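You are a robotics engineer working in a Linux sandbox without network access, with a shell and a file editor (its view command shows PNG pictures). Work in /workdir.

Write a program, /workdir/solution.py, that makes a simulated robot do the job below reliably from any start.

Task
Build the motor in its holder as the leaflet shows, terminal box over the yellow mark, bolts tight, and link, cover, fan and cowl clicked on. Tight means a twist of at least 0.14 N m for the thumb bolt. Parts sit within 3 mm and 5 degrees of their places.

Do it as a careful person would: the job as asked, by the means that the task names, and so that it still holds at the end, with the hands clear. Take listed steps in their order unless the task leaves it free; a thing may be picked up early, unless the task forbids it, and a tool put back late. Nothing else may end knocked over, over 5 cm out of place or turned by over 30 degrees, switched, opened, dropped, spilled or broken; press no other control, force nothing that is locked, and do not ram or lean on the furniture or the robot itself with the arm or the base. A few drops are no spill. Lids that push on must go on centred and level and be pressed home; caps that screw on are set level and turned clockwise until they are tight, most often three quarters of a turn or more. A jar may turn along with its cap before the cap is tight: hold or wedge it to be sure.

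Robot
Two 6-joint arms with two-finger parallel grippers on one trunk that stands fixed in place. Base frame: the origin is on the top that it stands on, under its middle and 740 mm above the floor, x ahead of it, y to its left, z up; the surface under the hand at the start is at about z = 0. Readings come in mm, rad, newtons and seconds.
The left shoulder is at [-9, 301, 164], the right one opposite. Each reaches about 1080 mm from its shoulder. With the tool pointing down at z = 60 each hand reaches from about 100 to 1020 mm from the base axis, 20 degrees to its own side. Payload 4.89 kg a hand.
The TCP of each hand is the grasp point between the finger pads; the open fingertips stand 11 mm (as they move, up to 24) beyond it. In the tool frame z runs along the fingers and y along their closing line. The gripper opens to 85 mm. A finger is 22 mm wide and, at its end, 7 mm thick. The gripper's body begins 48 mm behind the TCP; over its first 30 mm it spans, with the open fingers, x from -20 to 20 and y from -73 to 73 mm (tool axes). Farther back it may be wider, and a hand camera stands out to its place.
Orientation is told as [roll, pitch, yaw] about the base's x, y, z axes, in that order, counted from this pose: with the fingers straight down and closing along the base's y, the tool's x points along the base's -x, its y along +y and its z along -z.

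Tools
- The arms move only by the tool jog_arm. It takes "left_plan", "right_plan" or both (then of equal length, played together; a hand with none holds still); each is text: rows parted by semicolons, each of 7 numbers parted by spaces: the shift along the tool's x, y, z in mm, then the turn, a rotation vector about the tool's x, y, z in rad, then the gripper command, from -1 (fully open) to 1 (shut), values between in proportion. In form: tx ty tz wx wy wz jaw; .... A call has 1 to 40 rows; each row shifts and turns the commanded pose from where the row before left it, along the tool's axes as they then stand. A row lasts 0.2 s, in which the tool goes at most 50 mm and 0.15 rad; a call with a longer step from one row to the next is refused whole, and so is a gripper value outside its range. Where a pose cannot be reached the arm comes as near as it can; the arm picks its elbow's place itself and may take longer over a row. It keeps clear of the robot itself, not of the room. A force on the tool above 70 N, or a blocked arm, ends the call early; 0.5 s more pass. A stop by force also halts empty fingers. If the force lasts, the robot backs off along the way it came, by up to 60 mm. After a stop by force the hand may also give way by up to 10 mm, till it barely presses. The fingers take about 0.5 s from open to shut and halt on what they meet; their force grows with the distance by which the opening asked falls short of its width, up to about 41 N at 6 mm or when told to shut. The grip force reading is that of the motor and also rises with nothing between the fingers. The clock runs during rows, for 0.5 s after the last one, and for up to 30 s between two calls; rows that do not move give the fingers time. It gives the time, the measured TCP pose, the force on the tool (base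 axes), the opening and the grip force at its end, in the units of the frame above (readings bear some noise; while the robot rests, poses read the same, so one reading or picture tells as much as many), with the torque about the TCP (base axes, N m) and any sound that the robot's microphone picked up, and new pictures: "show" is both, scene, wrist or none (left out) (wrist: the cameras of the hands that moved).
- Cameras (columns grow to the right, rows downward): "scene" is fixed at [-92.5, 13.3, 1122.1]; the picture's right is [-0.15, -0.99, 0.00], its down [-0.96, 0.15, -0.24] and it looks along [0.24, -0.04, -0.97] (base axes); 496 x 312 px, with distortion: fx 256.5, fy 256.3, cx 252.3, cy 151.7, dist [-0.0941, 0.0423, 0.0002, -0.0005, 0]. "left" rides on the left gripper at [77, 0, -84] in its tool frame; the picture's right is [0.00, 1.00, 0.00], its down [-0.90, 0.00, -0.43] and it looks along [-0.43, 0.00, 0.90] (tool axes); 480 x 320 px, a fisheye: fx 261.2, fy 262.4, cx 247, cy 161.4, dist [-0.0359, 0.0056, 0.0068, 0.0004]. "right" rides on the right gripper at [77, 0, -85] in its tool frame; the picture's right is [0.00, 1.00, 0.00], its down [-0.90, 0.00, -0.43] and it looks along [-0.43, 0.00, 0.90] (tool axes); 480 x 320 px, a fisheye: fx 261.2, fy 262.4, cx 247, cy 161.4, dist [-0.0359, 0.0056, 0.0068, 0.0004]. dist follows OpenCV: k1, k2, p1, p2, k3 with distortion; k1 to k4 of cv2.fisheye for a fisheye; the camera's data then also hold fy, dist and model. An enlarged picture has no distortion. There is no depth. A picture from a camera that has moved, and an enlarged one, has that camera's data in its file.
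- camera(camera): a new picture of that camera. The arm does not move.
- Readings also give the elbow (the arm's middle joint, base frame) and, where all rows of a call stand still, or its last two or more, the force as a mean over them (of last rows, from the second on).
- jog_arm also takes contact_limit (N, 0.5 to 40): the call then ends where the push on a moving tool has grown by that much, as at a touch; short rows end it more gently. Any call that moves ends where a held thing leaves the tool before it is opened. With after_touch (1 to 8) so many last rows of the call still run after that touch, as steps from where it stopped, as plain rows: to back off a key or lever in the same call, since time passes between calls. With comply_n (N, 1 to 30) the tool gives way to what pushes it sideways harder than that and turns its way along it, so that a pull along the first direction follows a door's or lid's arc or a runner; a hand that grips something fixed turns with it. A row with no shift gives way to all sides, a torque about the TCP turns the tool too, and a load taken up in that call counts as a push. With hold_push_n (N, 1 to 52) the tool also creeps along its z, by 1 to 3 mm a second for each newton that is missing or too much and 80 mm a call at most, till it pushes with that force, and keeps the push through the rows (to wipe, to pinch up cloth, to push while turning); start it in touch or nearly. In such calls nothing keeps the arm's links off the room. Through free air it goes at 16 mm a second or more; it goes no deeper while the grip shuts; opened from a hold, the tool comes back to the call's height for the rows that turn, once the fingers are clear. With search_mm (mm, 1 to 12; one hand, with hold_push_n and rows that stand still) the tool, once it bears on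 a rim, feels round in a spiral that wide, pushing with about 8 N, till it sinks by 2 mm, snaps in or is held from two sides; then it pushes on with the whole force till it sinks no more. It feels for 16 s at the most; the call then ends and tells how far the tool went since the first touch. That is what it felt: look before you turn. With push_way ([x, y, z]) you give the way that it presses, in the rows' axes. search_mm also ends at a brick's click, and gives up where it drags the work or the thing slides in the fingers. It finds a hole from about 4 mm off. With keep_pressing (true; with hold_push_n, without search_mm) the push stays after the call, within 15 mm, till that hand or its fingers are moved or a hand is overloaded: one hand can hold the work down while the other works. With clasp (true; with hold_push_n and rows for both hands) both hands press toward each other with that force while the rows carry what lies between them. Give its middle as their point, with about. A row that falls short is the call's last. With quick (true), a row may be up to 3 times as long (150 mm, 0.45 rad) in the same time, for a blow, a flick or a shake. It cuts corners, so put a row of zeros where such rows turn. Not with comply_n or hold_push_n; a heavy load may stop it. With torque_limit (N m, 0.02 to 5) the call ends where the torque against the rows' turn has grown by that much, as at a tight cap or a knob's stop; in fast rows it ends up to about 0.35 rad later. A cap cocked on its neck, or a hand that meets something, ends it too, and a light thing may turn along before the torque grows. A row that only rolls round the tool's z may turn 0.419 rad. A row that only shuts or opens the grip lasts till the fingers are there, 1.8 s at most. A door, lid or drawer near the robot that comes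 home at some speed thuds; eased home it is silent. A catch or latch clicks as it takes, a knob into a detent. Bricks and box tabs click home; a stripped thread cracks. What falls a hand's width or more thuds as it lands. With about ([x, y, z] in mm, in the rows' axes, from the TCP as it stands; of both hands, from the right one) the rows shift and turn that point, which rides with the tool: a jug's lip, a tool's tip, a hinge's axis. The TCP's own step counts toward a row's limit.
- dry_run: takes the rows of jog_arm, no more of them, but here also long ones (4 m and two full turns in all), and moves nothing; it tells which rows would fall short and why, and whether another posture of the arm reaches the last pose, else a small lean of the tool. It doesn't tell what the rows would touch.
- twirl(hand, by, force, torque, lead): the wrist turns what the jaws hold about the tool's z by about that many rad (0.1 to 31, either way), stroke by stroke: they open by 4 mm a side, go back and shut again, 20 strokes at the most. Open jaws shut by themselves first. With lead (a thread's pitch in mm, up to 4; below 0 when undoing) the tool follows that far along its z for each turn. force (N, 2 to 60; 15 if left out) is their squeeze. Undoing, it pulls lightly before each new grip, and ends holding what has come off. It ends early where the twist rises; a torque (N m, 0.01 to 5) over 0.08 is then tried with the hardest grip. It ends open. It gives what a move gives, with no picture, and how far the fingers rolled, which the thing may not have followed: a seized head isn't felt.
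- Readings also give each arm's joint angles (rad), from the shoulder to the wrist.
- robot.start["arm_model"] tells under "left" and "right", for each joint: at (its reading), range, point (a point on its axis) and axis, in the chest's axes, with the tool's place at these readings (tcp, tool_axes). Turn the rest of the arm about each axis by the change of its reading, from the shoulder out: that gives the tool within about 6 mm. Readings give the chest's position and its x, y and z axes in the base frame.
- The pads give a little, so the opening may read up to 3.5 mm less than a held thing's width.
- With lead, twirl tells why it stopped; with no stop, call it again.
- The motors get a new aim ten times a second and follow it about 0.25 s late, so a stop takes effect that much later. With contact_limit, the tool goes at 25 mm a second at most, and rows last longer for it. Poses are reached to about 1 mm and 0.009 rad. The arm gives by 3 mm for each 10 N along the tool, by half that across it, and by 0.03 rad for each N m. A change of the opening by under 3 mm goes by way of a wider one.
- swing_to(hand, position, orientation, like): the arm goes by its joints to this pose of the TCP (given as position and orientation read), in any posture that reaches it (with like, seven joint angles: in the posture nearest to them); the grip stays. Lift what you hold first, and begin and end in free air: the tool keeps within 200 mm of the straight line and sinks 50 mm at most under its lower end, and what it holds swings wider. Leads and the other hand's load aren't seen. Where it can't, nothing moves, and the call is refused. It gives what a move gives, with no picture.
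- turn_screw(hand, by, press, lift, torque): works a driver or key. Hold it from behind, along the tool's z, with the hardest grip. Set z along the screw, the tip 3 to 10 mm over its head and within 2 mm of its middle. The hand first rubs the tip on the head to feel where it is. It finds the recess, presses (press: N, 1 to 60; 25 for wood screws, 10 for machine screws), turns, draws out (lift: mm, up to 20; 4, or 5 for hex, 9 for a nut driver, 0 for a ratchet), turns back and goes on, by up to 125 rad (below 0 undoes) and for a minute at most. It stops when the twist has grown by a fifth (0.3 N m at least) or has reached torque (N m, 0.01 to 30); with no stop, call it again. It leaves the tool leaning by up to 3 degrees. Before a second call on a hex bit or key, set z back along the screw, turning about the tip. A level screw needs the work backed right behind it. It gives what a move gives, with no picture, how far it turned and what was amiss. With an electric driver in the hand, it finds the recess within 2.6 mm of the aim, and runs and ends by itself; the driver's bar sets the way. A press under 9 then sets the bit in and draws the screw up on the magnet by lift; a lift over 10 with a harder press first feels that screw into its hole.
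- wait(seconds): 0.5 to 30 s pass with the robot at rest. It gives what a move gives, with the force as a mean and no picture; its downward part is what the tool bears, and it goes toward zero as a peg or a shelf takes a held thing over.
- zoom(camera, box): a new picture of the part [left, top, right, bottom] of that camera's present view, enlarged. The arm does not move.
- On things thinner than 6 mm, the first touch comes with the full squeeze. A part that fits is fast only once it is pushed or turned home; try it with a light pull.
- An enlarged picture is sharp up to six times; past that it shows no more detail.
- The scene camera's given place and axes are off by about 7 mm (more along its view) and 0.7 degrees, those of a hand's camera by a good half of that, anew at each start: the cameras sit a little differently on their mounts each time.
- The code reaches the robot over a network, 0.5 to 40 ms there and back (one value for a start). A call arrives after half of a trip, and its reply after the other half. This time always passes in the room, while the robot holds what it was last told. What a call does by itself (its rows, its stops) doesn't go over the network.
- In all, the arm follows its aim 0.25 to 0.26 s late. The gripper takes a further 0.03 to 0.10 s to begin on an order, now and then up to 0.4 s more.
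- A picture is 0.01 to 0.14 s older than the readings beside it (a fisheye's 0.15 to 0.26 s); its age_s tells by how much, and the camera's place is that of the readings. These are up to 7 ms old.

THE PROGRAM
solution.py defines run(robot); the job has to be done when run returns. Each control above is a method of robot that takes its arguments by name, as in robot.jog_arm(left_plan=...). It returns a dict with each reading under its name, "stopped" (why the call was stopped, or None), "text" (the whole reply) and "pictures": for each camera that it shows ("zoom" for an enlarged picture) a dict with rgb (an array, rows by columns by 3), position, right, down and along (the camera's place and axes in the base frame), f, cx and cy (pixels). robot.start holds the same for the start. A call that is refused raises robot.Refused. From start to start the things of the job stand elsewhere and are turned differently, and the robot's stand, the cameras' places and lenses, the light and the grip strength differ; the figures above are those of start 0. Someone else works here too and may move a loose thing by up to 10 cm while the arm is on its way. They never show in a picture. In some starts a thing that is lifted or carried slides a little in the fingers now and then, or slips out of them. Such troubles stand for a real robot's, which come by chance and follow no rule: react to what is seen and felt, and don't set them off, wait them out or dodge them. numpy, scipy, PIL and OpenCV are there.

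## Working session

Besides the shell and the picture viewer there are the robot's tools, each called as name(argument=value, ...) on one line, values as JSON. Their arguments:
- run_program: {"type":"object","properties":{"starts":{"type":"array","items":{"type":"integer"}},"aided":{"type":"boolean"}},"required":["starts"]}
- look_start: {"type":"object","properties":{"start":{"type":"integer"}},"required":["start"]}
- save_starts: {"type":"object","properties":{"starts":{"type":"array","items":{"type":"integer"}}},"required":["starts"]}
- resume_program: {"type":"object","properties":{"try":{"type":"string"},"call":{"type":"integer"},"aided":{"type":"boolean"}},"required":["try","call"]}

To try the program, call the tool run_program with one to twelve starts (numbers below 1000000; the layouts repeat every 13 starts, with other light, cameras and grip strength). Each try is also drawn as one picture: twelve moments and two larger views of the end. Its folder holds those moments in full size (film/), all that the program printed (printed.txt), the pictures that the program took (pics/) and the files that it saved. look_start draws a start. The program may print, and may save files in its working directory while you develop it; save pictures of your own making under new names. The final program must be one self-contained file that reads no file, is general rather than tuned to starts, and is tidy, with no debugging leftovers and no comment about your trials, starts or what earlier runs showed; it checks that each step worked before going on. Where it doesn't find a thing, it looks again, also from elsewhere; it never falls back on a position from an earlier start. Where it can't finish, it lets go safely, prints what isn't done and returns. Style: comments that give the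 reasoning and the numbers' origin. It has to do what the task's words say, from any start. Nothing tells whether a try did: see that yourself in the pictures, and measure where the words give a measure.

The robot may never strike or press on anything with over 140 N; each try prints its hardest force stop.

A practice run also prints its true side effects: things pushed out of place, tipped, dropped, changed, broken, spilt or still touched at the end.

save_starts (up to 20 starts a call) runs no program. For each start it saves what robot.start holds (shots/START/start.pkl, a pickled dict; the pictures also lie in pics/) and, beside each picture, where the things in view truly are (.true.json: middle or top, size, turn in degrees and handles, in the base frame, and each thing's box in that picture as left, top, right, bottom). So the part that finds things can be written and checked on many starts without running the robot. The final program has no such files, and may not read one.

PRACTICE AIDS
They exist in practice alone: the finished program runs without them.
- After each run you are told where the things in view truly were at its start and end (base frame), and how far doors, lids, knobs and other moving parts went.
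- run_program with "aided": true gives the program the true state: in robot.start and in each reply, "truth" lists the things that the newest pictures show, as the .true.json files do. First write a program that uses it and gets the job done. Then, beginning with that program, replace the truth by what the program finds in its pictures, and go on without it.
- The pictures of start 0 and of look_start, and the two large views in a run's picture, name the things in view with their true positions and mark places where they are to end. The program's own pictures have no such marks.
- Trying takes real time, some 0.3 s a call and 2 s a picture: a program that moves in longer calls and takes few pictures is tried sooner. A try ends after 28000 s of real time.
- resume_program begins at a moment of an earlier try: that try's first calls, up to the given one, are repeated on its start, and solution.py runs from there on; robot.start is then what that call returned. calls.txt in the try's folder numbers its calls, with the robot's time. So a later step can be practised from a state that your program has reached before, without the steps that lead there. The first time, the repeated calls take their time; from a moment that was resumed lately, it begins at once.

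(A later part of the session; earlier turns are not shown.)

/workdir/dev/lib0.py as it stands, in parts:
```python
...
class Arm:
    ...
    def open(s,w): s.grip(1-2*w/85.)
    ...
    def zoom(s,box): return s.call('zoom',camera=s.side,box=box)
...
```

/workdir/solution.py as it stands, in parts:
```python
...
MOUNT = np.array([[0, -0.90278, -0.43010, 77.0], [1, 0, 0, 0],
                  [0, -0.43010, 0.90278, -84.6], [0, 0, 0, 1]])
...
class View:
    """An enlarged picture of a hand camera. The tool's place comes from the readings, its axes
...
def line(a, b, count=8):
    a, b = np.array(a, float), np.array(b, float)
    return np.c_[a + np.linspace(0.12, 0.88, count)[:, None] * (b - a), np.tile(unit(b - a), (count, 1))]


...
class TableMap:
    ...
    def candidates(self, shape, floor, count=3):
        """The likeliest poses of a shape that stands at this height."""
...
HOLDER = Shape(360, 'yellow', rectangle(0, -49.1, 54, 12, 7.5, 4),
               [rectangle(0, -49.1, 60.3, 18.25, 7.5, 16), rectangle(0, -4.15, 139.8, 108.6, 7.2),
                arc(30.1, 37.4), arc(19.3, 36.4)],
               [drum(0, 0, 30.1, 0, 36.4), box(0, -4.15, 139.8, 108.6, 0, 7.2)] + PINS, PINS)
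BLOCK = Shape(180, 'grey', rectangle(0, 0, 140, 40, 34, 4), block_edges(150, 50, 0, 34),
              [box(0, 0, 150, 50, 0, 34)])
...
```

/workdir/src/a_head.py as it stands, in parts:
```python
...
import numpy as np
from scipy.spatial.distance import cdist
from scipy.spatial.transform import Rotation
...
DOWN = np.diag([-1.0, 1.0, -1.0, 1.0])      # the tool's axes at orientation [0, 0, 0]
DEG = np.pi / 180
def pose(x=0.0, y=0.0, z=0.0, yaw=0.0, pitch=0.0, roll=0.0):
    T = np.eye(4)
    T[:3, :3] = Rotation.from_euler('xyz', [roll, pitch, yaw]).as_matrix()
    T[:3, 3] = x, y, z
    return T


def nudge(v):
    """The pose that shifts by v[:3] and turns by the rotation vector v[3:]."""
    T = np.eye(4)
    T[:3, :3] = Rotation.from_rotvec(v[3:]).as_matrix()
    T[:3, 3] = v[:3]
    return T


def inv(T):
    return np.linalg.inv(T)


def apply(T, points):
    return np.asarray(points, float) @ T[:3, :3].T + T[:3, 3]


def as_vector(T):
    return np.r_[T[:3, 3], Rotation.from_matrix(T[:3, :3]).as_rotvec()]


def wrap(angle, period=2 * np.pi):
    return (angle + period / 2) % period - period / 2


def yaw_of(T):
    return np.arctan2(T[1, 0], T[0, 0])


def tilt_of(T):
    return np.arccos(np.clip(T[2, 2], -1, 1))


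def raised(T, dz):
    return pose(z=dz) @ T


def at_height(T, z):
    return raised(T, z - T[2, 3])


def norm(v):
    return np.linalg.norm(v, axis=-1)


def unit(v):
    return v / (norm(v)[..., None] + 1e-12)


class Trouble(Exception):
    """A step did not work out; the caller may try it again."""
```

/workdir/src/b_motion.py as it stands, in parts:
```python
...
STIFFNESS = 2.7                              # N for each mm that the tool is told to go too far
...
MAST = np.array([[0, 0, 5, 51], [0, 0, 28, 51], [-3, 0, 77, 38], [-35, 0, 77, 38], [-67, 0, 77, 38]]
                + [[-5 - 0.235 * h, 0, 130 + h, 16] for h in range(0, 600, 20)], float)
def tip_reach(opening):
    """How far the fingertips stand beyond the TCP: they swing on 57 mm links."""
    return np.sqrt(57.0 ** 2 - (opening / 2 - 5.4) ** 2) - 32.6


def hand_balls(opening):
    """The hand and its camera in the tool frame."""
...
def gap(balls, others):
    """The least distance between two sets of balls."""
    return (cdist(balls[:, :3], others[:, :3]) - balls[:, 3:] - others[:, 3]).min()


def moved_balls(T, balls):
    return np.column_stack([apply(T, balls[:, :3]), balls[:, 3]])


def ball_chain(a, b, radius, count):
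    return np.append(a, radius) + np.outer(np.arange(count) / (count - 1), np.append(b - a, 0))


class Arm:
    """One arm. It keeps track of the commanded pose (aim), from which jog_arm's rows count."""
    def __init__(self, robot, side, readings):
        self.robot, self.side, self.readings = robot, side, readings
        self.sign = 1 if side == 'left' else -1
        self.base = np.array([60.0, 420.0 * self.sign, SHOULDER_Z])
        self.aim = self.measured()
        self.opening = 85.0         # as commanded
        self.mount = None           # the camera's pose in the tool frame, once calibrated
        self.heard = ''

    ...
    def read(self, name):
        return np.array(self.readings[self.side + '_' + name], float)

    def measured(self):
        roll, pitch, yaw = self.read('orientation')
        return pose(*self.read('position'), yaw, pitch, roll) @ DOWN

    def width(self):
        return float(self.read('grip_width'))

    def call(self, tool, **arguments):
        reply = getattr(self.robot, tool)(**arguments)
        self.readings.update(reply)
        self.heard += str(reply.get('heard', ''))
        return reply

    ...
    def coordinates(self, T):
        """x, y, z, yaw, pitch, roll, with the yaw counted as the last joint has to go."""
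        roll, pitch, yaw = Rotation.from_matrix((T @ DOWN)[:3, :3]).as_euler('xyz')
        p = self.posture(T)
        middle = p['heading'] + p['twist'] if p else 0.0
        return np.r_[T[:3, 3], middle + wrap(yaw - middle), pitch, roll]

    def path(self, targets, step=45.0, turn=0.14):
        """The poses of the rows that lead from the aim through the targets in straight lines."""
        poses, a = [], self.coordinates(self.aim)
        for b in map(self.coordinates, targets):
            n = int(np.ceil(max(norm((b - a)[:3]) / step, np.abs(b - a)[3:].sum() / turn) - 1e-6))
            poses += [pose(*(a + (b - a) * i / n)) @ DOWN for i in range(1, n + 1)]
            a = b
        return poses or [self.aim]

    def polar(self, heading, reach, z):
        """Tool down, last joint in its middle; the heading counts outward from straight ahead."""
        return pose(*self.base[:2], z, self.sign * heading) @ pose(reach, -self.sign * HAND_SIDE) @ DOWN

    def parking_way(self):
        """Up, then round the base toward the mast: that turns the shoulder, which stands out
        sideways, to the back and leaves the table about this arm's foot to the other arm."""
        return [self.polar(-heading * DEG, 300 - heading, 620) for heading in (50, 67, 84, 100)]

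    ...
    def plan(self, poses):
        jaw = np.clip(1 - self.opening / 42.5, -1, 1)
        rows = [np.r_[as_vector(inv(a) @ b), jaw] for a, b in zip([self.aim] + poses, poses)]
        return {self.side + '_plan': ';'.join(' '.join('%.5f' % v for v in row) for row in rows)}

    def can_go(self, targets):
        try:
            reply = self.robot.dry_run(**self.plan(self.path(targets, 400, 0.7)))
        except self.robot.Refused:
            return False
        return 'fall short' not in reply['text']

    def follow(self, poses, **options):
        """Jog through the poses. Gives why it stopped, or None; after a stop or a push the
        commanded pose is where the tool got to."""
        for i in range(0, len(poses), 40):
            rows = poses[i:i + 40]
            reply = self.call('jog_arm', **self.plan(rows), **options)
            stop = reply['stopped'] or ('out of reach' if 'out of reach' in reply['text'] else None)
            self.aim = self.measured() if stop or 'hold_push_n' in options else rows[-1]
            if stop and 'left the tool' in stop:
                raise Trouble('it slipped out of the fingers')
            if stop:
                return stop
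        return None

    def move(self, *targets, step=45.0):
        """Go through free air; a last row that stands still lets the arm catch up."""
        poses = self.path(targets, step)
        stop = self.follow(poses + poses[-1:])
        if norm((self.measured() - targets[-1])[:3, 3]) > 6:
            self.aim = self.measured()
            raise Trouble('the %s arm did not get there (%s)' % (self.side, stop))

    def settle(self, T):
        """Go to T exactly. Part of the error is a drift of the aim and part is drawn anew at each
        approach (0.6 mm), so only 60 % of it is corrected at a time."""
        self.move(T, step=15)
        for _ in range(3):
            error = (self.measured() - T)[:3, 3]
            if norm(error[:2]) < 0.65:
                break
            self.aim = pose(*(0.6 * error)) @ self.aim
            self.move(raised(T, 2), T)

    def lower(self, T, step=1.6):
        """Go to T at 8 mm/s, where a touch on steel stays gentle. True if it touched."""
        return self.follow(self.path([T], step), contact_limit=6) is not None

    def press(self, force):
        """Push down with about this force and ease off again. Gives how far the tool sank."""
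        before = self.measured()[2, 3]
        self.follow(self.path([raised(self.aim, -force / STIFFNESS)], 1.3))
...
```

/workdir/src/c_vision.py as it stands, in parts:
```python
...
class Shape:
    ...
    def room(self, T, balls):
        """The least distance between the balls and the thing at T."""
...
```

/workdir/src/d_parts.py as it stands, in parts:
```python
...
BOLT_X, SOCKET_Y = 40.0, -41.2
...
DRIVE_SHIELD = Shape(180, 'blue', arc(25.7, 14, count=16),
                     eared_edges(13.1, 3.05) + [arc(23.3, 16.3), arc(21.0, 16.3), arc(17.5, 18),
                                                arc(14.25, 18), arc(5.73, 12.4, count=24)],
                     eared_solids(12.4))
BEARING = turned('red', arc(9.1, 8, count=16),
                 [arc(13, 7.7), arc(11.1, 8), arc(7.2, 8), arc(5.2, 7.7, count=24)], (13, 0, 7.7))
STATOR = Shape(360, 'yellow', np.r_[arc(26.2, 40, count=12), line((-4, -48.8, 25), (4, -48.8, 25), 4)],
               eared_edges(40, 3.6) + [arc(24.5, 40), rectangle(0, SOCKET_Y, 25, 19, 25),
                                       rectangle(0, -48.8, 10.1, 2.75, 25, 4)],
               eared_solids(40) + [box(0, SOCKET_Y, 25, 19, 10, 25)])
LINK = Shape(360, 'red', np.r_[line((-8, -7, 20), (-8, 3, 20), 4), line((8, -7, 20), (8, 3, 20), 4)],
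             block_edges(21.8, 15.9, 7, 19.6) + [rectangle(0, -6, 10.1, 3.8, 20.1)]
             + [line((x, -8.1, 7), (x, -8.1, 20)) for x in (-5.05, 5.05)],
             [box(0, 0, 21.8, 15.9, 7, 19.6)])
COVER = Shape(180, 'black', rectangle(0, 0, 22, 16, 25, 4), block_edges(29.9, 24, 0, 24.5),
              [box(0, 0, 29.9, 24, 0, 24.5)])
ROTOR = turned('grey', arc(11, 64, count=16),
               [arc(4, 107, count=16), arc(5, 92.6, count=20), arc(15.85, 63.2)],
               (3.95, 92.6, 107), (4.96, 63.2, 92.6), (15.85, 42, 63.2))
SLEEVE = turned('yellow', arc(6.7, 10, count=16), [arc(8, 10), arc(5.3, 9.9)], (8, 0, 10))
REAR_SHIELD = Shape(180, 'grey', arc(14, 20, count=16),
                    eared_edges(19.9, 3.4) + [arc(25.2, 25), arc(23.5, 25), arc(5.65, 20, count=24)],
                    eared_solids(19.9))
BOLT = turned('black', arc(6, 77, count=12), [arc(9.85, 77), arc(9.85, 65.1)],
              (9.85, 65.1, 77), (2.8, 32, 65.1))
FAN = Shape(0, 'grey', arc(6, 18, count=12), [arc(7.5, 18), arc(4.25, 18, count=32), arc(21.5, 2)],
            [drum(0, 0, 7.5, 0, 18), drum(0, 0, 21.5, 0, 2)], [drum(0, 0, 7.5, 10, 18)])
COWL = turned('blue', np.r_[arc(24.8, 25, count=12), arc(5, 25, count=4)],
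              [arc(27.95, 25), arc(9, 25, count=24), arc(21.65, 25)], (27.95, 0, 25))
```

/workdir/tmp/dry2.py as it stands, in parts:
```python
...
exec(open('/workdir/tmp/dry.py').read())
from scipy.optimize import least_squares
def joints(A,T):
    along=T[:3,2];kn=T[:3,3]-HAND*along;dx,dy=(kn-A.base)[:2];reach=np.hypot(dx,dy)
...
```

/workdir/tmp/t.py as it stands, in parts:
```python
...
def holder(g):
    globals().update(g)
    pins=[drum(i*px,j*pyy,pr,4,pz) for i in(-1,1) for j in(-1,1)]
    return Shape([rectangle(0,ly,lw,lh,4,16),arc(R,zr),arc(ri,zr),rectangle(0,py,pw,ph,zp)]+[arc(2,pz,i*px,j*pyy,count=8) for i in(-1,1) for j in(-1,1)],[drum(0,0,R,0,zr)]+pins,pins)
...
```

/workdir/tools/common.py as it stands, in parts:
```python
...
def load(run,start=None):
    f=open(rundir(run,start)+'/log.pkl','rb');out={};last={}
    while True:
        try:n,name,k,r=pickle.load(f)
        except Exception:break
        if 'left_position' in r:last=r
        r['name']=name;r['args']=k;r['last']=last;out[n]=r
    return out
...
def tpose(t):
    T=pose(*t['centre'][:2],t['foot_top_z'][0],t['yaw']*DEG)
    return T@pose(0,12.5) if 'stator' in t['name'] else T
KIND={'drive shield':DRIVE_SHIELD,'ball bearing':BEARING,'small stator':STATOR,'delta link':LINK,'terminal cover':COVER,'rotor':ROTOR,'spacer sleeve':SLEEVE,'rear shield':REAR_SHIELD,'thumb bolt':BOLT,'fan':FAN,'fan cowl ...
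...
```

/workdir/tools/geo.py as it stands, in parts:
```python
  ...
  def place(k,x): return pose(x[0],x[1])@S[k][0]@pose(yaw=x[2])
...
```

```bash
cd /workdir; grep -h "row's line" runs/019_start1/out.txt | head -1; python - <<'E'
exec(open('/workdir/tools/common.py').read())
L=load(19,1);print(L[18]['text']);print({k:v for k,v in L[18].items() if k in('stopped','heard')})
L=load(11,1)
for n,r in L.items():
    if r.get('stopped') and 'left the' in r['stopped']: print(n,r['text'])
L=load(17,1);print(L[58]['text'],L[58].keys())
E
cat >> src/d_parts.py <<'E'

class Part:
    """One step of the leaflet.

    floor: the height at which the part is laid out; seat: its place in the holder's frame;
    host: the part that guides it; entry: how far above the seat the fit begins;
    width, tips: what the fingers hold, and their tips' height on the part;
    turns: the hand's turns on the part (degrees); click: it has to click home;
    drop: how far it slides on by itself, since the fingers cannot follow it to its seat."""

    def __init__(self, name, shape, floor, seat, host, entry, width, tips,
                 turns=range(0, 360, 30), click=False, drop=0.0):
        self.name, self.shape, self.floor = name, shape, floor
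        self.seat, self.host, self.entry = pose(*seat), host, entry
        self.width, self.tips, self.turns, self.click, self.drop = width, tips, turns, click, drop
        self.place = None           # where it was last seen
        self.play = None            # once fitted: the move from its ideal seat to where it sits

    def grip(self, turn, lean=0):
        """The tool's pose in the part's frame. It leans about the fingers' closing line, which
        lowers one corner of the 22 mm wide tips."""
        tips = pose(0, 0, self.tips + 11 * abs(np.sin(lean * DEG)), turn * DEG, lean * DEG)
        return tips @ DOWN @ pose(z=-tip_reach(self.width))

    def balls(self):
        """The part as small balls in its own frame."""
        points = self.shape.edges[::5, :3]
        points = np.r_[points, points * [1, 1, 0]]
        return np.c_[points, np.ones(len(points))]


def leaflet_steps():
    across, along = (0, 180), (90, 270)
    drive = Part('drive shield', DRIVE_SHIELD, 0, (0, 0, 34), None, 22, 56, 4.5, across)
    stator = Part('stator', STATOR, 0, (0, 0, 48), drive, 7, 56, 27.5, across)
    rotor = Part('rotor', ROTOR, 4, (0, 0, 14), stator, 48, 10, 75)
    rear = Part('rear shield', REAR_SHIELD, 0, (0, 0, 85), stator, 38, 56, 9, across)
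    return [drive,
            Part('first bearing', BEARING, 13, (0, 0, 48), drive, 5, 26, 0.5, drop=3.5),
            stator,
            Part('link', LINK, 0, (0, SOCKET_Y, 67), stator, 6, 22, 9, along, click=True),
            Part('cover', COVER, 0, (0, SOCKET_Y, 66), stator, 21, 30, 8, along, click=True),
            rotor,
            Part('sleeve', SLEEVE, 13, (0, 0, 78), rotor, 45, 16, -2, drop=8),
            Part('second bearing', BEARING, 13, (0, 0, 88), rotor, 35, 26, -2, drop=2),
            rear,
            Part('first bolt', BOLT, 4, (-BOLT_X, 0, 47), rear, 59, 20, 67),
            Part('second bolt', BOLT, 4, (BOLT_X, 0, 47), rear, 59, 20, 67),
            Part('fan', FAN, 0, (0, 0, 106), rear, 17, 15, 10.5, click=True),
            Part('cowl', COWL, 0, (0, 0, 105), rear, 22, 56, 8, click=True)]


E
cat > tmp/t4.py <<'E'
exec(open('/workdir/tools/common.py').read())
R=pickle.load(open('tmp/det.pkl','rb'))
order=['holder','small stator','drive shield','ball bearing','ball bearing','spacer sleeve','delta link','thumb bolt','thumb bolt','fan','fan cowl','rear shield','terminal cover']
rows=collections.defaultdict(list)
for s,out,th,_ in R:
    got=[]
    for n,k in enumerate(order):
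        sh=KIND[k]
        def free(T):
            return all(S.room(P,moved_balls(T,np.array([[0,0,z,0.] for z in np.linspace(0,sh.height,4)])))>min(sh.radius,25)*.6 for S,P in got) and gap(MAST,moved_balls(T,np.array([[0,0,0,0.]])))>0
        c=sorted([c for c in out[k] if free(c[1])],key=lambda c:-c[0])
        tr=[tpose(t) for t in th if t['name']==k] or [c[0][1]]
        hit=lambda T,P:norm((T-P)[:2,3])<16 and (not KIND[k].period or abs(wrap(yaw_of(T)-yaw_of(P),KIND[k].period*DEG))<.3)
        bad=[x for x in c if not any(hit(x[1],P) for P in tr)]
        e=min(norm((c[0][1]-P)[:2,3]) for P in tr)
        rows[n].append('%2d/%2d %2.0f%s'%(c[0][0]*100,bad[0][0]*100 if bad else 0,e,'!' if bad and bad[0][0]>.8*c[0][0] else ' '))
        got.append((sh,c[0][1]))
for n,k in enumerate(order):print('%-14s'%k,'|'.join(rows[n]))
E
python tmp/t4.py
```

```text
   #18 557s jog_a r [197.8, 19.2, 141.1] [0.002, 0.002, 1.574] F [-0.4, -0.8, 0.7] T [-0.02, 0.02, -0.01] w 14.9 28.1 {'contact_limit': 6} heard: snap | stopped in row 21 (right hand): the force on the tool changed by as much as was asked; the commanded pose now lies on the row's line, as far along as 
clock: 557.1
left_position: [-107.4, 249.2, 620.2]
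left_orientation: [0.002, -0.003, -1.745]
left_force: [-0.1, -0.5, -0.2]
left_ft_torque: [-0.03, -0.01, 0.0]
left_grip_width: 85.2
left_gripper_force: 0.0
left_joint angles: [1.754, -0.367, 0.0, 1.061, 0.696, 1.573, 0.009]
left_elbow: [84.3, 571.9, 563.7]
right_position: [197.8, 19.2, 141.1]
right_orientation: [0.002, 0.002, 1.574]
right_force: [-0.4, -0.8, 0.7]
right_ft_torque: [-0.02, 0.02, -0.01]
right_grip_width: 14.9
right_gripper_force: 28.1
right_joint angles: [0.972, 0.017, 0.0, 2.107, 2.121, 1.571, -0.602]
right_elbow: [59.9, -411.4, 589.2]
right joints allow a turn about the tool's z of: [3.665, -2.443]
chest position: [-0.0, -0.3, 164.1]
chest axes: [[1.0, 0.0, 0.0], [0.0, 1.0, 0.0], [0.0, 0.0, 1.0]]
heard: snap
stopped in row 21 (right hand): the force on the tool changed by as much as was asked; the commanded pose now lies on the row's line, as far along as the tool got
{'stopped': "stopped in row 21 (right hand): the force on the tool changed by as much as was asked; the commanded pose now lies on the row's line, as far along as the tool got", 'heard': 'snap'}
45 clock: 69.7
left_position: [-107.2, 248.7, 620.8]
left_orientation: [0.005, -0.002, -1.745]
left_force: [1.0, 0.2, -0.2]
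left_ft_torque: [0.0, 0.0, -0.02]
left_grip_width: 85.0
left_gripper_force: 0.1
left_joint angles: [1.756, -0.365, 0.0, 1.058, 0.693, 1.576, 0.01]
left_elbow: [79.8, 569.3, 564.5]
right_position: [246.3, 221.9, 156.7]
right_orientation: [0.002, -0.012, 1.571]
right_force: [-0.4, 0.6, 0.5]
right_ft_torque: [0.02, -0.01, 0.02]
right_grip_width: 16.5
right_gripper_force: 0.1
right_joint angles: [1.084, 0.461, 0.0, 1.496, 1.965, 1.564, -0.485]
right_elbow: [142.1, -249.1, 545.8]
right joints allow a turn about the tool's z of: [3.491, -2.443]
chest position: [-0.0, -0.4, 164.1]
chest axes: [[1.0, -0.0001, 0.0], [0.0001, 1.0, 0.0], [0.0, 0.0, 1.0]]
heard: thud
stopped in row 7 (right hand): the held thing left the tool; the commanded pose is now the measured one
clock: 517.8
left_position: [-107.4, 249.2, 620.2]
left_orientation: [0.002, -0.003, -1.745]
left_force: [0.3, 0.2, 0.1]
left_mean force: [-0.11, 0.13, -0.06]
left_ft_torque: [0.03, 0.0, 0.02]
left_grip_width: 85.2
left_gripper_force: 0.0
left_joint angles: [1.754, -0.367, 0.0, 1.061, 0.696, 1.573, 0.009]
left_elbow: [84.3, 571.9, 563.7]
right_position: [198.6, 59.7, 134.0]
right_orientation: [-0.012, -0.003, 0.459]
right_force: [-0.1, 0.5, -0.4]
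right_mean force: [-0.16, 0.04, 0.12]
right_ft_torque: [0.01, -0.01, -0.02]
right_grip_width: 30.3
right_gripper_force: 0.1
right_joint angles: [1.025, 0.12, 0.0, 2.014, 2.133, 1.583, 0.565]
right_elbow: [79.1, -372.2, 586.0]
chest position: [-0.0, -0.3, 164.1]
chest axes: [[1.0, 0.0, 0.0], [0.0, 1.0, 0.0], [0.0, 0.0, 1.0]]
fingers rolled: 9.338
strokes: 9
stopped: the twist at the wrist rose to the torque asked for dict_keys(['stopped', 'text', 'clock', 'left_position', 'left_orientation', 'left_force', 'left_mean force', 'left_ft_torque', 'left_grip_width', 'left_gripper_force', 'left_joint angles', 'left_elbow', 'right_position', 'right_orientation', 'right_force', 'right_mean force', 'right_ft_torque', 'right_grip_width', 'right_gripper_force', 'right_joint angles', 'right_elbow', 'chest position', 'chest axes', 'fingers rolled', 'strokes', 'truth', 'pictures', 'name', 'args', 'last'])
holder         66/28  0 |68/29  0 |66/28  0 |66/28  0 |67/28  0 |67/28  0 |64/27  0 |66/27  0 |67/32  0 |66/28  0 |68/28  0 |67/28  0 
small stator   41/ 8  5 |32/10  3 |24/ 6  3 |39/ 8  2 |28/ 7  7 |34/ 6  4 |29/ 5  1 |40/ 6  5 |36/10  4 |54/ 9  5 |45/ 8  3 |31/ 8  8 
drive shield   51/15  3 |44/14  9 |43/13  3 |46/12  3 |42/18  7 |50/14  4 |53/14  2 |55/14  5 |42/14  7 |41/36  4!|38/14  5 |43/37 10!
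ball bearing   69/22  5 |65/17  8 |66/21  2 |66/21  4 |67/19  6 |68/20  4 |67/21  3 |67/20  7 |67/20  6 |69/20  4 |67/20  5 |67/17  8 
ball bearing   68/22  4 |63/17  4 |64/21  2 |65/21  5 |66/19  6 |68/20  5 |40/21  2 |67/20  6 |67/20  6 |65/20  4 |66/20  5 |66/17  7 
spacer sleeve  76/20  6 |78/36  5 |82/22  2 |84/21  5 |82/31  5 |83/22  4 |79/33  2 |83/20  6 |81/28  6 |82/21  5 |82/21  5 |80/37  8 
delta link     35/13  1 |45/20  4 |42/ 8  4 |43/ 0  3 |42/21  7 |46/ 7  4 |46/33  4 |47/ 8  6 |41/19  9 |36/15  5 |48/16  2 |44/17  2 
thumb bolt     58/38  3 |55/25  5 |56/28  1 |56/28  6 |72/34  2 |58/22  5 |67/28  5 |72/31  5 |57/27  5 |56/26  5 |57/28  1 |72/29  7 
thumb bolt     56/38  7 |53/25  6 |55/28  7 |55/28  5 |61/34 11 |56/22  3 |56/28  4 |55/31  6 |56/27  6 |55/26  5 |56/28  4 |54/29  3 
fan            67/55  6!|67/48  5 |66/52  2 |62/48  4 |65/47 11 |59/44  6 |64/50  3 |58/51  6!|65/44  5 |60/54  3!|61/48  4 |64/51  8 
fan cowl       46/ 0  4 |52/15  5 |48/ 0  2 |45/ 0  5 |45/ 0  3 |45/ 0  8 |45/ 0  3 |42/ 0  8 |50/ 0  5 |44/ 0  8 |46/ 0  3 |47/ 0  8 
rear shield    56/17  6 |49/21  3 |56/19  8 |43/20  2 |52/21  3 |44/23  5 |56/21  4 |55/20  4 |53/21  9 |53/20  3 |49/19  2 |41/35  2!
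terminal cover 43/34  8 |54/35  3 |51/34  8 |50/35  4 |48/32  6 |48/33  4 |59/29  3 |44/33  5 |53/36  7 |48/31  8 |68/39  2 |45/32  8 
```

```bash
cd /workdir; sed -i "s/'fan','fan cowl','rear shield'/'fan cowl','rear shield','fan'/" tmp/t4.py; sed -i "s/        got.append((sh,c\[0\]\[1\]))/        got.append((sh,c[0][1]))\n        if bad and bad[0][0]>.66*c[0][0]:print(s,k,bad[0][2],bad[0][1][:2,3],round(yaw_of(bad[0][1])\/DEG),'true',tr[0][:2,3],round(yaw_of(tr[0])\/DEG),min(th,key=lambda t:norm(t['centre'][:2]-bad[0][1][:2,3]))['name'])/" tmp/t4.py; python tmp/t4.py | grep -v -E '^(holder|small|ball|spacer|delta|thumb)'
```

```text
0 thumb bolt 3 [261.25 265.  ] 0 true [ 344. -175.] -91 ball bearing
0 terminal cover 1 [ 466.25 -217.5 ] 0 true [123. 265.] -126 rotor
3 terminal cover 1 [ 441.25 -166.25] 0 true [124. 221.] -78 thumb bolt
4 terminal cover 1 [ 498.75 -206.25] 90 true [ 39. 249.] -82 thumb bolt
5 terminal cover 1 [ 461.25 -193.75] 10 true [115. 259.] -86 leaflet
6 terminal cover 7 [ 448.75 -138.75] 0 true [ 86. 292.] -81 thumb bolt
7 delta link 5 [137.5  251.25] 120 true [137. 254.] -60 delta link
8 terminal cover 7 [ 443.75 -140.  ] 90 true [ 18. 219.] -85 thumb bolt
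9 terminal cover 1 [ 421.25 -195.  ] 0 true [148. 124.] -66 thumb bolt
10 drive shield 0 [153.75 126.25] 140 true [150. 128.] -66 drive shield
12 drive shield 0 [ 33.75 118.75] 140 true [ 35. 127.] -66 drive shield
12 rear shield 4 [  16.25 -110.  ] 130 true [  14. -116.] -106 rear shield
12 terminal cover 1 [468.75 135.  ] 50 true [162. 267.] -123 spacer sleeve
drive shield   51/15  3 |44/14  9 |43/13  3 |46/12  3 |42/18  7 |50/14  4 |53/14  2 |55/14  5 |42/14  7 |41/36  4!|38/14  5 |43/37 10!
fan cowl       46/ 0  4 |52/15  5 |48/ 0  2 |45/ 0  5 |45/ 0  3 |45/ 0  8 |45/ 0  3 |42/ 0  8 |50/ 0  5 |44/ 0  8 |46/ 0  3 |47/ 0  8 
rear shield    56/20  6 |49/21  3 |56/22  8 |43/24  2 |52/21  3 |44/23  5 |56/22  4 |55/20  4 |53/21  9 |53/20  3 |49/20  2 |41/35  2!
fan            67/ 0  6 |67/36  5 |66/ 0  2 |62/25  4 |65/35 11 |59/35  6 |64/15  3 |58/33  6 |65/27  5 |60/ 0  3 |61/27  4 |64/ 0  8 
terminal cover 43/34  8 |54/35  3 |51/34  8 |50/35  4 |48/32  6 |48/33  4 |59/29  3 |44/33  5 |53/36  7 |48/31  8 |68/39  2 |45/32  8 
```

```bash
cd /workdir; python - <<'E'
s=open('src/b_motion.py').read()
old=s[s.index("    def path(self"):s.index("    def polar(self")]
new='''    def path(self, targets, step=45.0, turn=0.14, start=None):
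        """The poses of the rows that lead from the aim through the targets in straight lines."""
        poses, a = [], self.coordinates(self.aim if start is None else start)
        for b in map(self.coordinates, targets):
            n = int(np.ceil(max(norm((b - a)[:3]) / step, np.abs(b - a)[3:].sum() / turn) - 1e-6))
            poses += [pose(*(a + (b - a) * i / n)) @ DOWN for i in range(1, n + 1)]
            a = b
        return poses or [targets[-1]]

'''
s=s.replace(old,new)
old=s[s.index("    def follow(self"):]
new='''    def follow(self, poses, **options):
        """Jog through the poses. Gives why it stopped, or None; after a stop or a push the
        commanded pose is where the tool got to."""
        for i in range(0, len(poses), 40):
            rows = poses[i:i + 40]
            reply = self.call('jog_arm', **self.plan(rows), **options)
            stop = reply['stopped'] or ('out of reach' if 'out of reach' in reply['text'] else None)
            self.aim = self.measured() if stop or 'hold_push_n' in options else rows[-1]
            if stop and 'left the tool' in stop:
                raise Trouble('it slipped out of the fingers')
            if stop:
                return stop
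        return None

    def move(self, *targets, step=45.0):
        """Go through free air; a last row that stands still lets the arm catch up."""
        poses = self.path(targets, step)
        stop = self.follow(poses + poses[-1:])
        if norm((self.measured() - targets[-1])[:3, 3]) > 6:
            self.aim = self.measured()
            raise Trouble('the %s arm did not get there (%s)' % (self.side, stop))

    def settle(self, T):
        """Go to T exactly. Part of the error is a drift of the aim and part is drawn anew at each
        approach (0.6 mm), so only 60 % of it is corrected at a time."""
        self.move(T, step=15)
        for _ in range(3):
            error = as_vector(inv(T) @ self.measured())
            if norm(error[:2]) < 0.7 and abs(error[2]) < 1.2 and norm(error[3:]) < 0.01:
                break
            self.aim = T @ nudge(0.6 * error)
            self.move(raised(T, 2), T)

    def lower(self, z, step=1.6):
        """Sink to the height z, by default at 8 mm/s, where a touch on steel stays gentle.
        True if it touched; the commanded pose then stays on its line."""
        T = at_height(self.aim, z)
        touched = self.follow(self.path([T], step), contact_limit=6) is not None
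        if touched:
            self.aim = at_height(T, self.measured()[2, 3])
        return touched

    def press(self, force):
        """Push down with about this force and ease off again."""
        self.follow(self.path([raised(self.aim, -force / STIFFNESS)], 1.3))
        self.follow([at_height(self.aim, self.measured()[2, 3])])

    def feel_in(self, force):
        """Let the held part, which bears on a rim, feel for its hole."""
        self.follow([self.aim] * 3, hold_push_n=force, search_mm=4, push_way=(-self.aim[2, :3]).tolist())

    def set_opening(self, opening):
        self.opening = opening
        self.follow([self.aim])

    def holds(self, width):
        """The pads give, so the opening reads up to 3.5 mm less than what they hold."""
        return self.opening < width and width - 3.5 < self.width() < width + 1.5


'''
s=s.replace(old,new)
s=s.replace("        self.mount = None           # the camera's pose in the tool frame, once calibrated","        self.mount = MOUNT          # the camera's pose in the tool frame, until it is calibrated")
open('src/b_motion.py','w').write(s)
h=open('src/a_head.py').read()
h=h.replace("from scipy.spatial.distance","from scipy.optimize import least_squares\nfrom scipy.spatial.distance")
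open('src/a_head.py','w').write(h)
E
cat > src/e_bench.py <<'E'
# ---------------------------------------------------------------------------
# The bench: where things are, and how the hands get about among them
# ---------------------------------------------------------------------------

class Bench:
    """The arms stand too close together to work at once: one works, the other is parked."""

    def __init__(self, robot):
        self.robot = robot
        readings = dict(robot.start)
        self.arms = [Arm(robot, side, readings) for side in ('right', 'left')]
        self.arm = None
        self.parts = leaflet_steps()
        self.holder = self.block = None
        self.misses = []            # (shape, pose) where a close look did not find the shape

    def things(self, without=None):
        fixtures = [(HOLDER, self.holder), (BLOCK, self.block)]
        parts = [(p.shape, p.place) for p in self.parts if p is not without]
        return [(shape, T) for shape, T in fixtures + parts if T is not None]

    def other(self, arm):
        return self.arms[arm is self.arms[0]]

    def around(self, arm):
        """The rest of the robot while this arm works."""
        other = self.other(arm)
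        return np.vstack([MAST, other.balls(other.parking_way()[-1])])

    def room(self, T, hand, without=None):
        """The distance between the hand at T and the nearest thing."""
        balls = moved_balls(T, hand)
        return min([shape.room(at, balls) for shape, at in self.things(without)
                    if norm((at - T)[:2, 3]) < shape.radius + 150] + [100.0])

    # Getting about

    def take(self, arm):
        """Make this the working arm."""
        if arm is self.arm:
            return
        other = self.other(arm)
        if self.arm:
            self.travel(self.station(other, 0))
        else:
            for each in self.arms:      # the hands start over the leaflet, which is 265 mm high
                each.move(at_height(each.aim, 420))
        other.move(*other.parking_way())
        parked, self.arm = self.arm is not None, arm
        arm.move(*(arm.parking_way()[::-1] if parked else []), self.station(arm, 0))

    def station(self, arm, number, x=190):
        """Poses to look over the table from. The arm's own shoulder hides the table at its foot,
        so it looks at the middle (0) and at the other arm's side (1)."""
        return pose(x, arm.sign * (130 - 340 * number), 420, -arm.sign * 90 * DEG) @ DOWN

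    def route(self, goal, load=None):
        """Up, across and down to the goal, no higher than need be, and by way of the open middle
        of the table if the robot is in the way. load: a part and its pose in the tool frame."""
        arm, around = self.arm, self.around(self.arm)
        hand, part = hand_balls(arm.opening if load is None else arm.width()), None
        if load:
            part, held = load
            hand = np.vstack([hand, moved_balls(held, part.balls())])
        ends = arm.aim, goal
        vias = sorted(itertools.product((170, 240, 310), (-200, -100, 0, 100, 200)),
                      key=lambda via: sum(norm(T[:2, 3] - via) for T in ends))
        lowest = max(T[2, 3] for T in ends)
        for via in [None] + vias:
            for z in lowest + np.arange(0, 200, 20):
                way = [at_height(T, z) for T in ends]
                needed = min([20] + [arm.clearance(T, hand, around) - 2 for T in way])
                if via:
                    way[1:1] = [pose(*(via - T[:2, 3])) @ T for T in way]
                poses = way[:1] + arm.path(way[1:], 15, 0.2, way[0])
                if needed < -8 or any(arm.clearance(T, hand, around) < needed for T in poses[::2]):
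                    break
                if all(self.room(T, hand, part) > 11 for T in poses):
                    return way + [goal]
        raise Trouble('the %s arm has no free way' % arm.side)

    def travel(self, goal, load=None):
        self.arm.move(*self.route(goal, load))

    # Looking

    def look(self, at, radius):
        """An enlarged picture of what lies within radius of a point."""
        arm, camera = self.arm, self.robot.start['pictures'][self.arm.side]
        ray = apply(inv(arm.measured() @ arm.mount), at)
        off_axis = np.arctan2(norm(ray[:2]), ray[2])        # in a fisheye, pixels go by the angle
        middle = [camera['cx'], camera['cy']] + camera['f'] * off_axis * unit(ray[:2])
        half = max(36, camera['f'] * np.arctan(radius / norm(ray)))     # smaller boxes get no sharper
        middle = np.clip(middle, half, np.shape(camera['rgb'])[1::-1] - np.array(half))
        reply = self.robot.zoom(camera=arm.side, box=[int(c) for c in np.r_[middle - half, middle + half]])
        return View(reply['pictures']['zoom'], arm.read('position'), arm.mount, arm.width())

    def survey(self, x=190):
        """Look over the whole table with each arm in turn, and place all that is not yet fitted."""
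        loose = [p for p in self.parts if p.play is None]
        floors = {p.shape: p.floor for p in loose}
        found = {shape: [] for shape in floors}
        first = self.arm or self.arms[0]
        for arm in first, self.other(first):
            self.take(arm)
            holders = []
            for number in (0, 1):
                self.travel(self.station(arm, number, x))
                for middle in ([middle_x, arm.aim[1, 3] - 60 * arm.sign, 0] for middle_x in (70, 310)):
                    view = self.look(middle, 200)
                    for shape, floor in floors.items():
                        found[shape] += candidates(view, middle, 230, shape, floor)
                    if self.holder is None:
                        holders += candidates(view, middle, 230, HOLDER, 0)
            if self.holder is None:
                score, self.holder = max(holders + [(0.4, None)], key=lambda c: c[0])
            if self.holder is None:
                raise Trouble('the holder is not in view')
            if arm.mount is MOUNT:
                self.calibrate()
        self.assign(loose, found)

    def assign(self, loose, found):
        """Each part takes its best match that is not taken; the plainest shapes choose last."""
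        order = [STATOR, DRIVE_SHIELD, BEARING, SLEEVE, LINK, BOLT, COWL, REAR_SHIELD, FAN, COVER, ROTOR]
        bolts = [p for p in loose if p.shape is BOLT]
        for part in loose:
            part.place = None
        for part in sorted(loose, key=lambda p: order.index(p.shape)):
            shape, best = part.shape, 0.1
            axis = ball_chain(np.zeros(3), np.array([0, 0, shape.height]), 0.6 * min(shape.radius, 25), 4)
            taken = [(s, at) for s, at in self.things() if s is not BLOCK]
            matches = found[shape]
            if shape is ROTOR and self.block is not None:       # grey on grey, it is hard to make out
                matches = matches + [(0.6, pose(*self.block[:2, 3], part.floor))]
            for score, T in matches:
                score *= 0.6 ** sum(s is shape and norm((at - T)[:2, 3]) < 15 for s, at in self.misses)
                if score > best and all(s.room(at, moved_balls(T, axis)) > 0 for s, at in taken):
                    best, part.place = score, T
            if len(bolts) == 2 and part is bolts[1] and part.place is not None:
                a, b = (bolt.place[:2, 3] for bolt in bolts)
                if abs(norm(b - a) - 112) < 15:                 # they stand at the block's two ends
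                    self.block = pose(*(a + b) / 2, 0, np.arctan2(*(b - a)[::-1]))

    def calibrate(self):
        """The camera sits up to 5 mm off its given place, and the fits forgive about 1 mm. Seen
        from several sides the holder must stand in one place: that gives mount and holder."""
        arm, hand, around = self.arm, hand_balls(85), self.around(self.arm)
        stands = [self.holder @ pose(z=150, yaw=yaw * DEG) @ DOWN for yaw in range(0, 360, 30)]
        stands = sorted((T for T in stands if arm.clearance(T, hand, around) > 15),
                        key=lambda T: arm.coordinates(T)[3])[:10]
        if len(stands) < 4:
            raise Trouble('the %s arm has no room over the holder' % arm.side)
        seen = []
        for i in np.linspace(0, len(stands) - 1, 4).round().astype(int):
            self.travel(stands[i])
            view = self.look(apply(self.holder, [0, -8, 25]), 90)
            guesses = [self.holder @ pose(yaw=yaw * DEG, z=z) for yaw in range(-8, 9, 2) for z in (-3, 3)]
            T, share = locate(view, HOLDER, guesses, 18, [5, 5, 5, 0.02, 0.02, 0.05])
            if share > 0.4:
                seen.append((view, *HOLDER.drawn(view, T, ())))
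        if len(seen) < 3:
            raise Trouble('the holder was not made out from close by')

        def misfit(x):
            errors = [x[:6] / [3, 3, 3, 0.007, 0.007, 0.007]]       # the mounts' stated scatter
            for view, uv, normal, shows in seen:
                view.mount = MOUNT @ nudge(x[:6])
                drawn = HOLDER.drawn(view, self.holder @ pose(x[6], x[7], 0, x[8]))[0]
                errors.append(((drawn - uv) * normal).sum(1)[shows] / 3)
            return np.concatenate(errors)

        x = least_squares(misfit, np.zeros(9), x_scale='jac').x
        arm.mount, self.holder = MOUNT @ nudge(x[:6]), self.holder @ pose(x[6], x[7], 0, x[8])


E
cat > src/f_job.py <<'E'
# ---------------------------------------------------------------------------
# The job
# ---------------------------------------------------------------------------

class Job(Bench):

    def __init__(self, robot):
        super().__init__(robot)
        self.failed = []            # (part, arm, turn) of grips that did not work out

    def seat(self, part):
        """Where the part has to go: its ideal seat, moved along with its host where they meet."""
        ideal = self.holder @ part.seat
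        if part.host is None:
            return ideal
        mouth = part.host.play @ raised(ideal, part.entry)
        return pose(*mouth[:2, 3], ideal[2, 3], yaw_of(mouth) if part.shape.period else yaw_of(ideal))

    # Choosing a grip

    def awkwardness(self, arm, part, T):
        """A cost for having the open hand at T, and for the way down to it."""
        hand, around = hand_balls(part.width + 12), self.around(arm)
        clearance = min(arm.clearance(raised(T, dz), hand, around) for dz in (0, 60, 120))
        if clearance < -5:
            return np.inf
        room = self.room(T, hand, part)
        return max(35 - clearance, 0) ** 2 / 8 + 4 * max(15 - room, 0) + 500 * (room < 1)

    def grips(self, part):
        """Ways to handle the part, the best first: (arm, turn, tool in the part's frame, seat)."""
        seat, ways = self.seat(part), []

        @functools.cache
        def cost_to_put(arm, turn, lean):
            return self.awkwardness(arm, part, raised(seat, part.drop + 2) @ part.grip(turn, lean))

        for lean in (0, 12, -12, 24, -24):
            if any(way[0] < 3 * abs(lean) for way in ways):
                break
            for arm, turn in itertools.product(self.arms, part.turns):
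                grip = part.grip(turn, lean)
                cost = (self.awkwardness(arm, part, part.place @ grip) + 3 * abs(lean)
                        + 25 * (arm is not self.arm) + 40 * self.failed.count((part, arm, turn)))
                for spin in range(0, 360, part.shape.period or 30):
                    if cost < np.inf and cost_to_put(arm, (turn + spin) % 360, lean) < np.inf:
                        spun = seat @ pose(yaw=spin * DEG)
                        yaws = [arm.coordinates(T)[3] for T in (arm.aim, part.place @ grip, spun @ grip)]
                        total = cost + cost_to_put(arm, (turn + spin) % 360, lean) + np.abs(np.diff(yaws)).sum()
                        ways.append((total, arm, turn, grip, spun))
        return [way[1:] for way in sorted(ways, key=lambda way: way[0])]

    def choose(self, part):
        """The best grip that dry_run agrees to, both at the part and at its seat."""
        for arm, turn, grip, seat in self.grips(part)[:40]:
            self.take(arm)
            try:
                ways = [self.route(self.above(part, T, grip)) + [T @ grip] for T in (part.place, seat)]
            except Trouble:
                continue
            if all(arm.can_go(way) for way in ways):
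                return turn, grip, seat
        raise Trouble('neither hand can get at it')

    def above(self, part, T, grip):
        """The tool over the part at T, high enough for a good view past the fingers."""
        tool = at_height(T @ grip, T[2, 3] + part.shape.height + 45)
        while self.room(tool, hand_balls(85)) < 14:
            tool = raised(tool, 10)
        return tool

    # Seeing a part

    def sight(self, part, T, reach, guesses, spread):
        """Look closely at the part, which is expected within reach of T. Gives its pose, or None."""
        shape = part.shape
        view = self.look(apply(T, [0, 0, 0.8 * shape.height]), max(shape.radius, 0.3 * shape.height) + reach + 4)
        if not shape.period:
            spread = spread[:5] + [0]
        T, share = locate(view, shape, guesses, reach, spread, self.things(part))
        return view, (T if share > 0.35 else None)

    def sight_standing(self, part):
        T = part.place
        guesses = [T @ pose(yaw=yaw * DEG) for yaw in range(0, part.shape.period or 1, 6)]
        return self.sight(part, T, 14, guesses, [5, 5, 0, 0, 0, 0.1])[1]

    def sight_held(self, part, held):
        """The part's pose in the tool frame, as the hand's camera sees it."""
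        T = self.arm.measured() @ held
        view, T = self.sight(part, T, 6, [raised(T, dz) for dz in (0, -3, -6)], [2, 2, 2, 0.05, 0.05, 0.03])
        return None if T is None else inv(view.tool) @ T

    def sight_fitted(self, part, seat):
        view, T = self.sight(part, seat, 6, [raised(seat, dz) for dz in (0, 3, 6, 10)], [2, 2, 2, 0.03, 0.03, 0.03])
        if T is None:
            raise Trouble('it is not to be seen in its place')
        part.place = T
        high = (T - seat)[2, 3]
        if abs(high) > 2.5 or tilt_of(T) > 4 * DEG:
            return False
        # Distance is what one picture tells least well, so take the height from the seat.
        ray = apply(T, [0, 0, part.shape.height]) - view.camera[:3, 3]
        part.place = pose(*(-high * ray / ray[2])) @ T
        return True

    # Handling a part

    def approach(self, part):
        """Bring a hand over the part and see exactly where it is."""
        for attempt in range(5):
            if part.place is None:
                self.survey(190 + 30 * (attempt % 3))
                continue
            turn, grip, seat = self.choose(part)
            self.travel(self.above(part, part.place, grip))
            expected, part.place = part.place, self.sight_standing(part)
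            if part.place is None:
                self.misses.append((part.shape, expected))
            elif abs(wrap(yaw_of(part.place) - yaw_of(expected), (part.shape.period or 360) * DEG)) < 15 * DEG:
                if abs(wrap(yaw_of(part.place) - yaw_of(expected))) > 90 * DEG:
                    part.place = part.place @ pose(yaw=np.pi)
                self.failed.append((part, self.arm, turn))
                return grip, seat
        raise Trouble('it was not found')

    def pick(self, part, grip):
        """Grip the part and lift it out. Gives its pose in the tool frame, and that pose as seen."""
        arm, T = self.arm, part.place @ grip
        arm.opening = part.width + 12
        arm.settle(raised(T, part.shape.height - part.tips + 5))
        if arm.lower(T[2, 3], step=3) and arm.aim[2, 3] > T[2, 3] + 2:
            raise Trouble('the fingers met something')
        arm.set_opening(0)
        if not arm.holds(part.width):
            raise Trouble('the fingers closed to %.1f mm' % arm.width())
        # The fingers centre the part and turn it square; along their faces it stays where it was.
        held = inv(grip)
        held[[0, 2], 3] = (inv(arm.measured()) @ part.place)[[0, 2], 3]
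        seen = self.sight_held(part, held)
        arm.move(raised(arm.aim, 40), step=12)
        return held, seen

    def insert(self, part, seat, held, seen):
        arm = self.arm
        for attempt in range(3):
            self.travel(raised(seat, part.entry + 15) @ inv(held), (part, held))
            if not arm.holds(part.width):
                raise Trouble('it slipped out of the fingers')
            now = self.sight_held(part, held)
            if now is not None and seen is not None:
                slide = as_vector(inv(seen) @ now)
                if norm(slide[:3]) > 1.5:
                    held, seen = now @ inv(seen) @ held, now
            home = seat @ inv(held)
            arm.settle(raised(home, part.entry + 4))
            arm.heard = ''
            arm.lower(home[2, 3] - 4)
            arm.press(18 if part.click else 6)
            if arm.aim[2, 3] > home[2, 3] + part.drop + 2.5:
                arm.feel_in(18 if part.click else 10)
            if arm.aim[2, 3] < home[2, 3] + part.drop + 2.5 and (not part.click or 'snap' in arm.heard):
                return
            arm.move(raised(home, part.entry + 15), step=8)
        raise Trouble('it would not go in')

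    def let_go(self, part):
        """Open a little, rise clear and open wide."""
        arm = self.arm
        arm.set_opening(part.width + 10)
        arm.move(raised(arm.aim, part.shape.height - part.tips + 20), step=20)
        while self.room(arm.aim, hand_balls(85)) < 12 or self.room(arm.aim, hand_balls(50)) < 12 or self.room(arm.aim, hand_balls(25)) < 5:
            arm.move(raised(arm.aim, 15))
        arm.set_opening(85)

    def fit(self, part):
        grip, seat = self.approach(part)
        try:
            self.insert(part, seat, *self.pick(part, grip))
        finally:
            self.let_go(part)
        if not self.sight_fitted(part, seat):
            raise Trouble('it does not sit right')
        part.play = part.place @ inv(seat)

    # The bolts

    def over_bolt(self, bolt):
        """Bring the open fingers round the bolt's head, in the middle of the widest turn that the
        hand has room for there. Gives that turn."""
        arm, hand, around = self.arm, hand_balls(30), self.around(self.arm)
        head = apply(bolt.place, [0, 0, bolt.tips])
        poses = [pose(*head[:2], bolt.place[2, 3] + 3) @ bolt.grip(turn) for turn in range(0, 360, 10)]
        poses.sort(key=lambda T: arm.coordinates(T)[3])
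        runs = itertools.groupby(poses, key=lambda T: arm.clearance(T, hand, around) > 15)
        free = max((list(run) for ok, run in runs if ok), key=len)
        T = free[len(free) // 2]
        arm.opening = 32
        self.travel(raised(T, 30))
        arm.settle(raised(T, 12))
        if arm.lower(T[2, 3], step=3):
            raise Trouble('the fingers met something')
        return (len(free) - 2) * 10 * DEG

    def run_down(self, bolt):
        arm = self.arm
        strokes = int(np.ceil(22 / self.over_bolt(bolt)))
        sweep = 22 / strokes

        def roll(angle, sink=0.0, **options):
            n = int(np.ceil(abs(angle) / 0.4))
            return arm.follow([arm.aim @ pose(0, 0, sink * i / n, angle * i / n) for i in range(1, n + 1)], **options)

        for stroke in range(strokes):
            roll(-sweep if stroke else -sweep / 2)
            arm.set_opening(15.5)
            stop = roll(sweep, sweep / (2 * np.pi), torque_limit=0.2)
            arm.set_opening(29)
            if stop:
                break
        self.let_go(bolt)
        self.sight_fitted(bolt, raised(self.seat(bolt), -3.5))

    def tighten(self, bolt):
        arm = self.arm
        self.over_bolt(bolt)
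        reply = arm.call('twirl', hand=arm.side, by=12, force=15, torque=0.2, lead=1.0)
        arm.aim = arm.measured()
        self.let_go(bolt)
        self.sight_fitted(bolt, raised(self.seat(bolt), -4))
        return reply

    def build(self):
        self.survey()
        bolts = [p for p in self.parts if p.shape is BOLT]
        for part in self.parts:
            for attempt in range(3):
                try:
                    self.fit(part)
                    break
                except Trouble as trouble:
                    print('%s: %s' % (part.name, trouble))
                    if 'sit right' in str(trouble) or 'to be seen' in str(trouble):
                        part.play, part.place = np.eye(4), self.seat(part)
                        break
                    if attempt == 2:
                        raise
            print('%s: fitted' % part.name)
            if part is bolts[1]:
                for bolt in bolts[::-1]:
                    self.run_down(bolt)
                for bolt in bolts + bolts[:1]:
                    self.tighten(bolt)


def run(robot):
    job = Job(robot)
    try:
        job.build()
    except Trouble as trouble:
        print('Not done:', trouble)
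    job.arm.move(at_height(job.arm.aim, 300))
E
cat > dev/hooks.py <<'E'

# ---- development only: log every fit ----
_locate=locate
_fits=None
def locate(view,shape,guesses,reach,spread,others=()):
    global _fits
    t=_time.process_time()
    T,share=_locate(view,shape,guesses,reach,spread,others)
    nm=lambda s:[k for k,v in globals().items() if v is s][0]
    f=_sys._getframe(1);why=f.f_back.f_code.co_name;job=f.f_locals['self'];part=f.f_locals.get('part')
    _fits=_fits or open('fits.pkl','wb')
    _pickle.dump(dict(n=job.robot.n,why=why,part=part and part.name,shape=nm(shape),guesses=guesses,reach=reach,spread=spread,others=[(nm(s),P) for s,P in others],T=T,share=share,mount=view.mount,holder=job.holder),_fits);_fits.flush()
    print('  FIT',why,nm(shape),'share %.2f'%share,'at',T[:3,3],'d',(T-guesses[0])[:3,3],'rot',as_vector(T@inv(guesses[0]))[3:]/DEG,'cpu %.1f'%(_time.process_time()-t))
    return T,share
_cal=Bench.calibrate
def _c(s):
    _cal(s);print('  CAL',s.arm.side,as_vector(inv(MOUNT)@s.arm.mount)*[1,1,1,57.3,57.3,57.3],s.holder[:2,3],yaw_of(s.holder)/DEG)
Bench.calibrate=_c
_ch=Job.choose
def _c2(s,part):
    t=_time.process_time();r=_ch(s,part);g=r[1]
    print('  CHOOSE',part.name,s.arm.side,r[0],'lean %.0f'%(tilt_of(g@DOWN)/DEG),'cost %.0f %.0f'%(s.awkwardness(s.arm,part,part.place@g),s.awkwardness(s.arm,part,raised(r[2],part.drop+2)@g)),'cpu %.1f'%(_time.process_time()-t));return r
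Job.choose=_c2
E
cat src/*.py dev/hooks.py dev/dbg.py > solution.py; python -c "import ast;ast.parse(open('solution.py').read())"; python - <<'E'
import pickle
d=pickle.load(open('/workdir/shots/0/start.pkl','rb'));print(d.keys());print({k:v for k,v in d['pictures']['left'].items() if k!='rgb'})
E
```

```text
dict_keys(['stopped', 'text', 'clock', 'left_position', 'left_orientation', 'left_force', 'left_ft_torque', 'left_grip_width', 'left_gripper_force', 'left_joint angles', 'left_elbow', 'right_position', 'right_orientation', 'right_force', 'right_ft_torque', 'right_grip_width', 'right_gripper_force', 'right_joint angles', 'right_elbow', 'chest position', 'chest axes', 'pictures', 'arm_model'])
{'position': array([396.8,  25.3, 380.7]), 'right': array([ 1.e-03,  1.e+00, -8.e-04]), 'down': array([ 9.033e-01, -6.000e-04,  4.289e-01]), 'along': array([ 0.4289, -0.0011, -0.9033]), 'f': 261.2, 'cx': 247.0, 'cy': 161.4, 'fy': 262.4, 'dist': array([-0.0359,  0.0056,  0.0068,  0.0004]), 'model': 'fisheye', 'age_s': 0.186}
```

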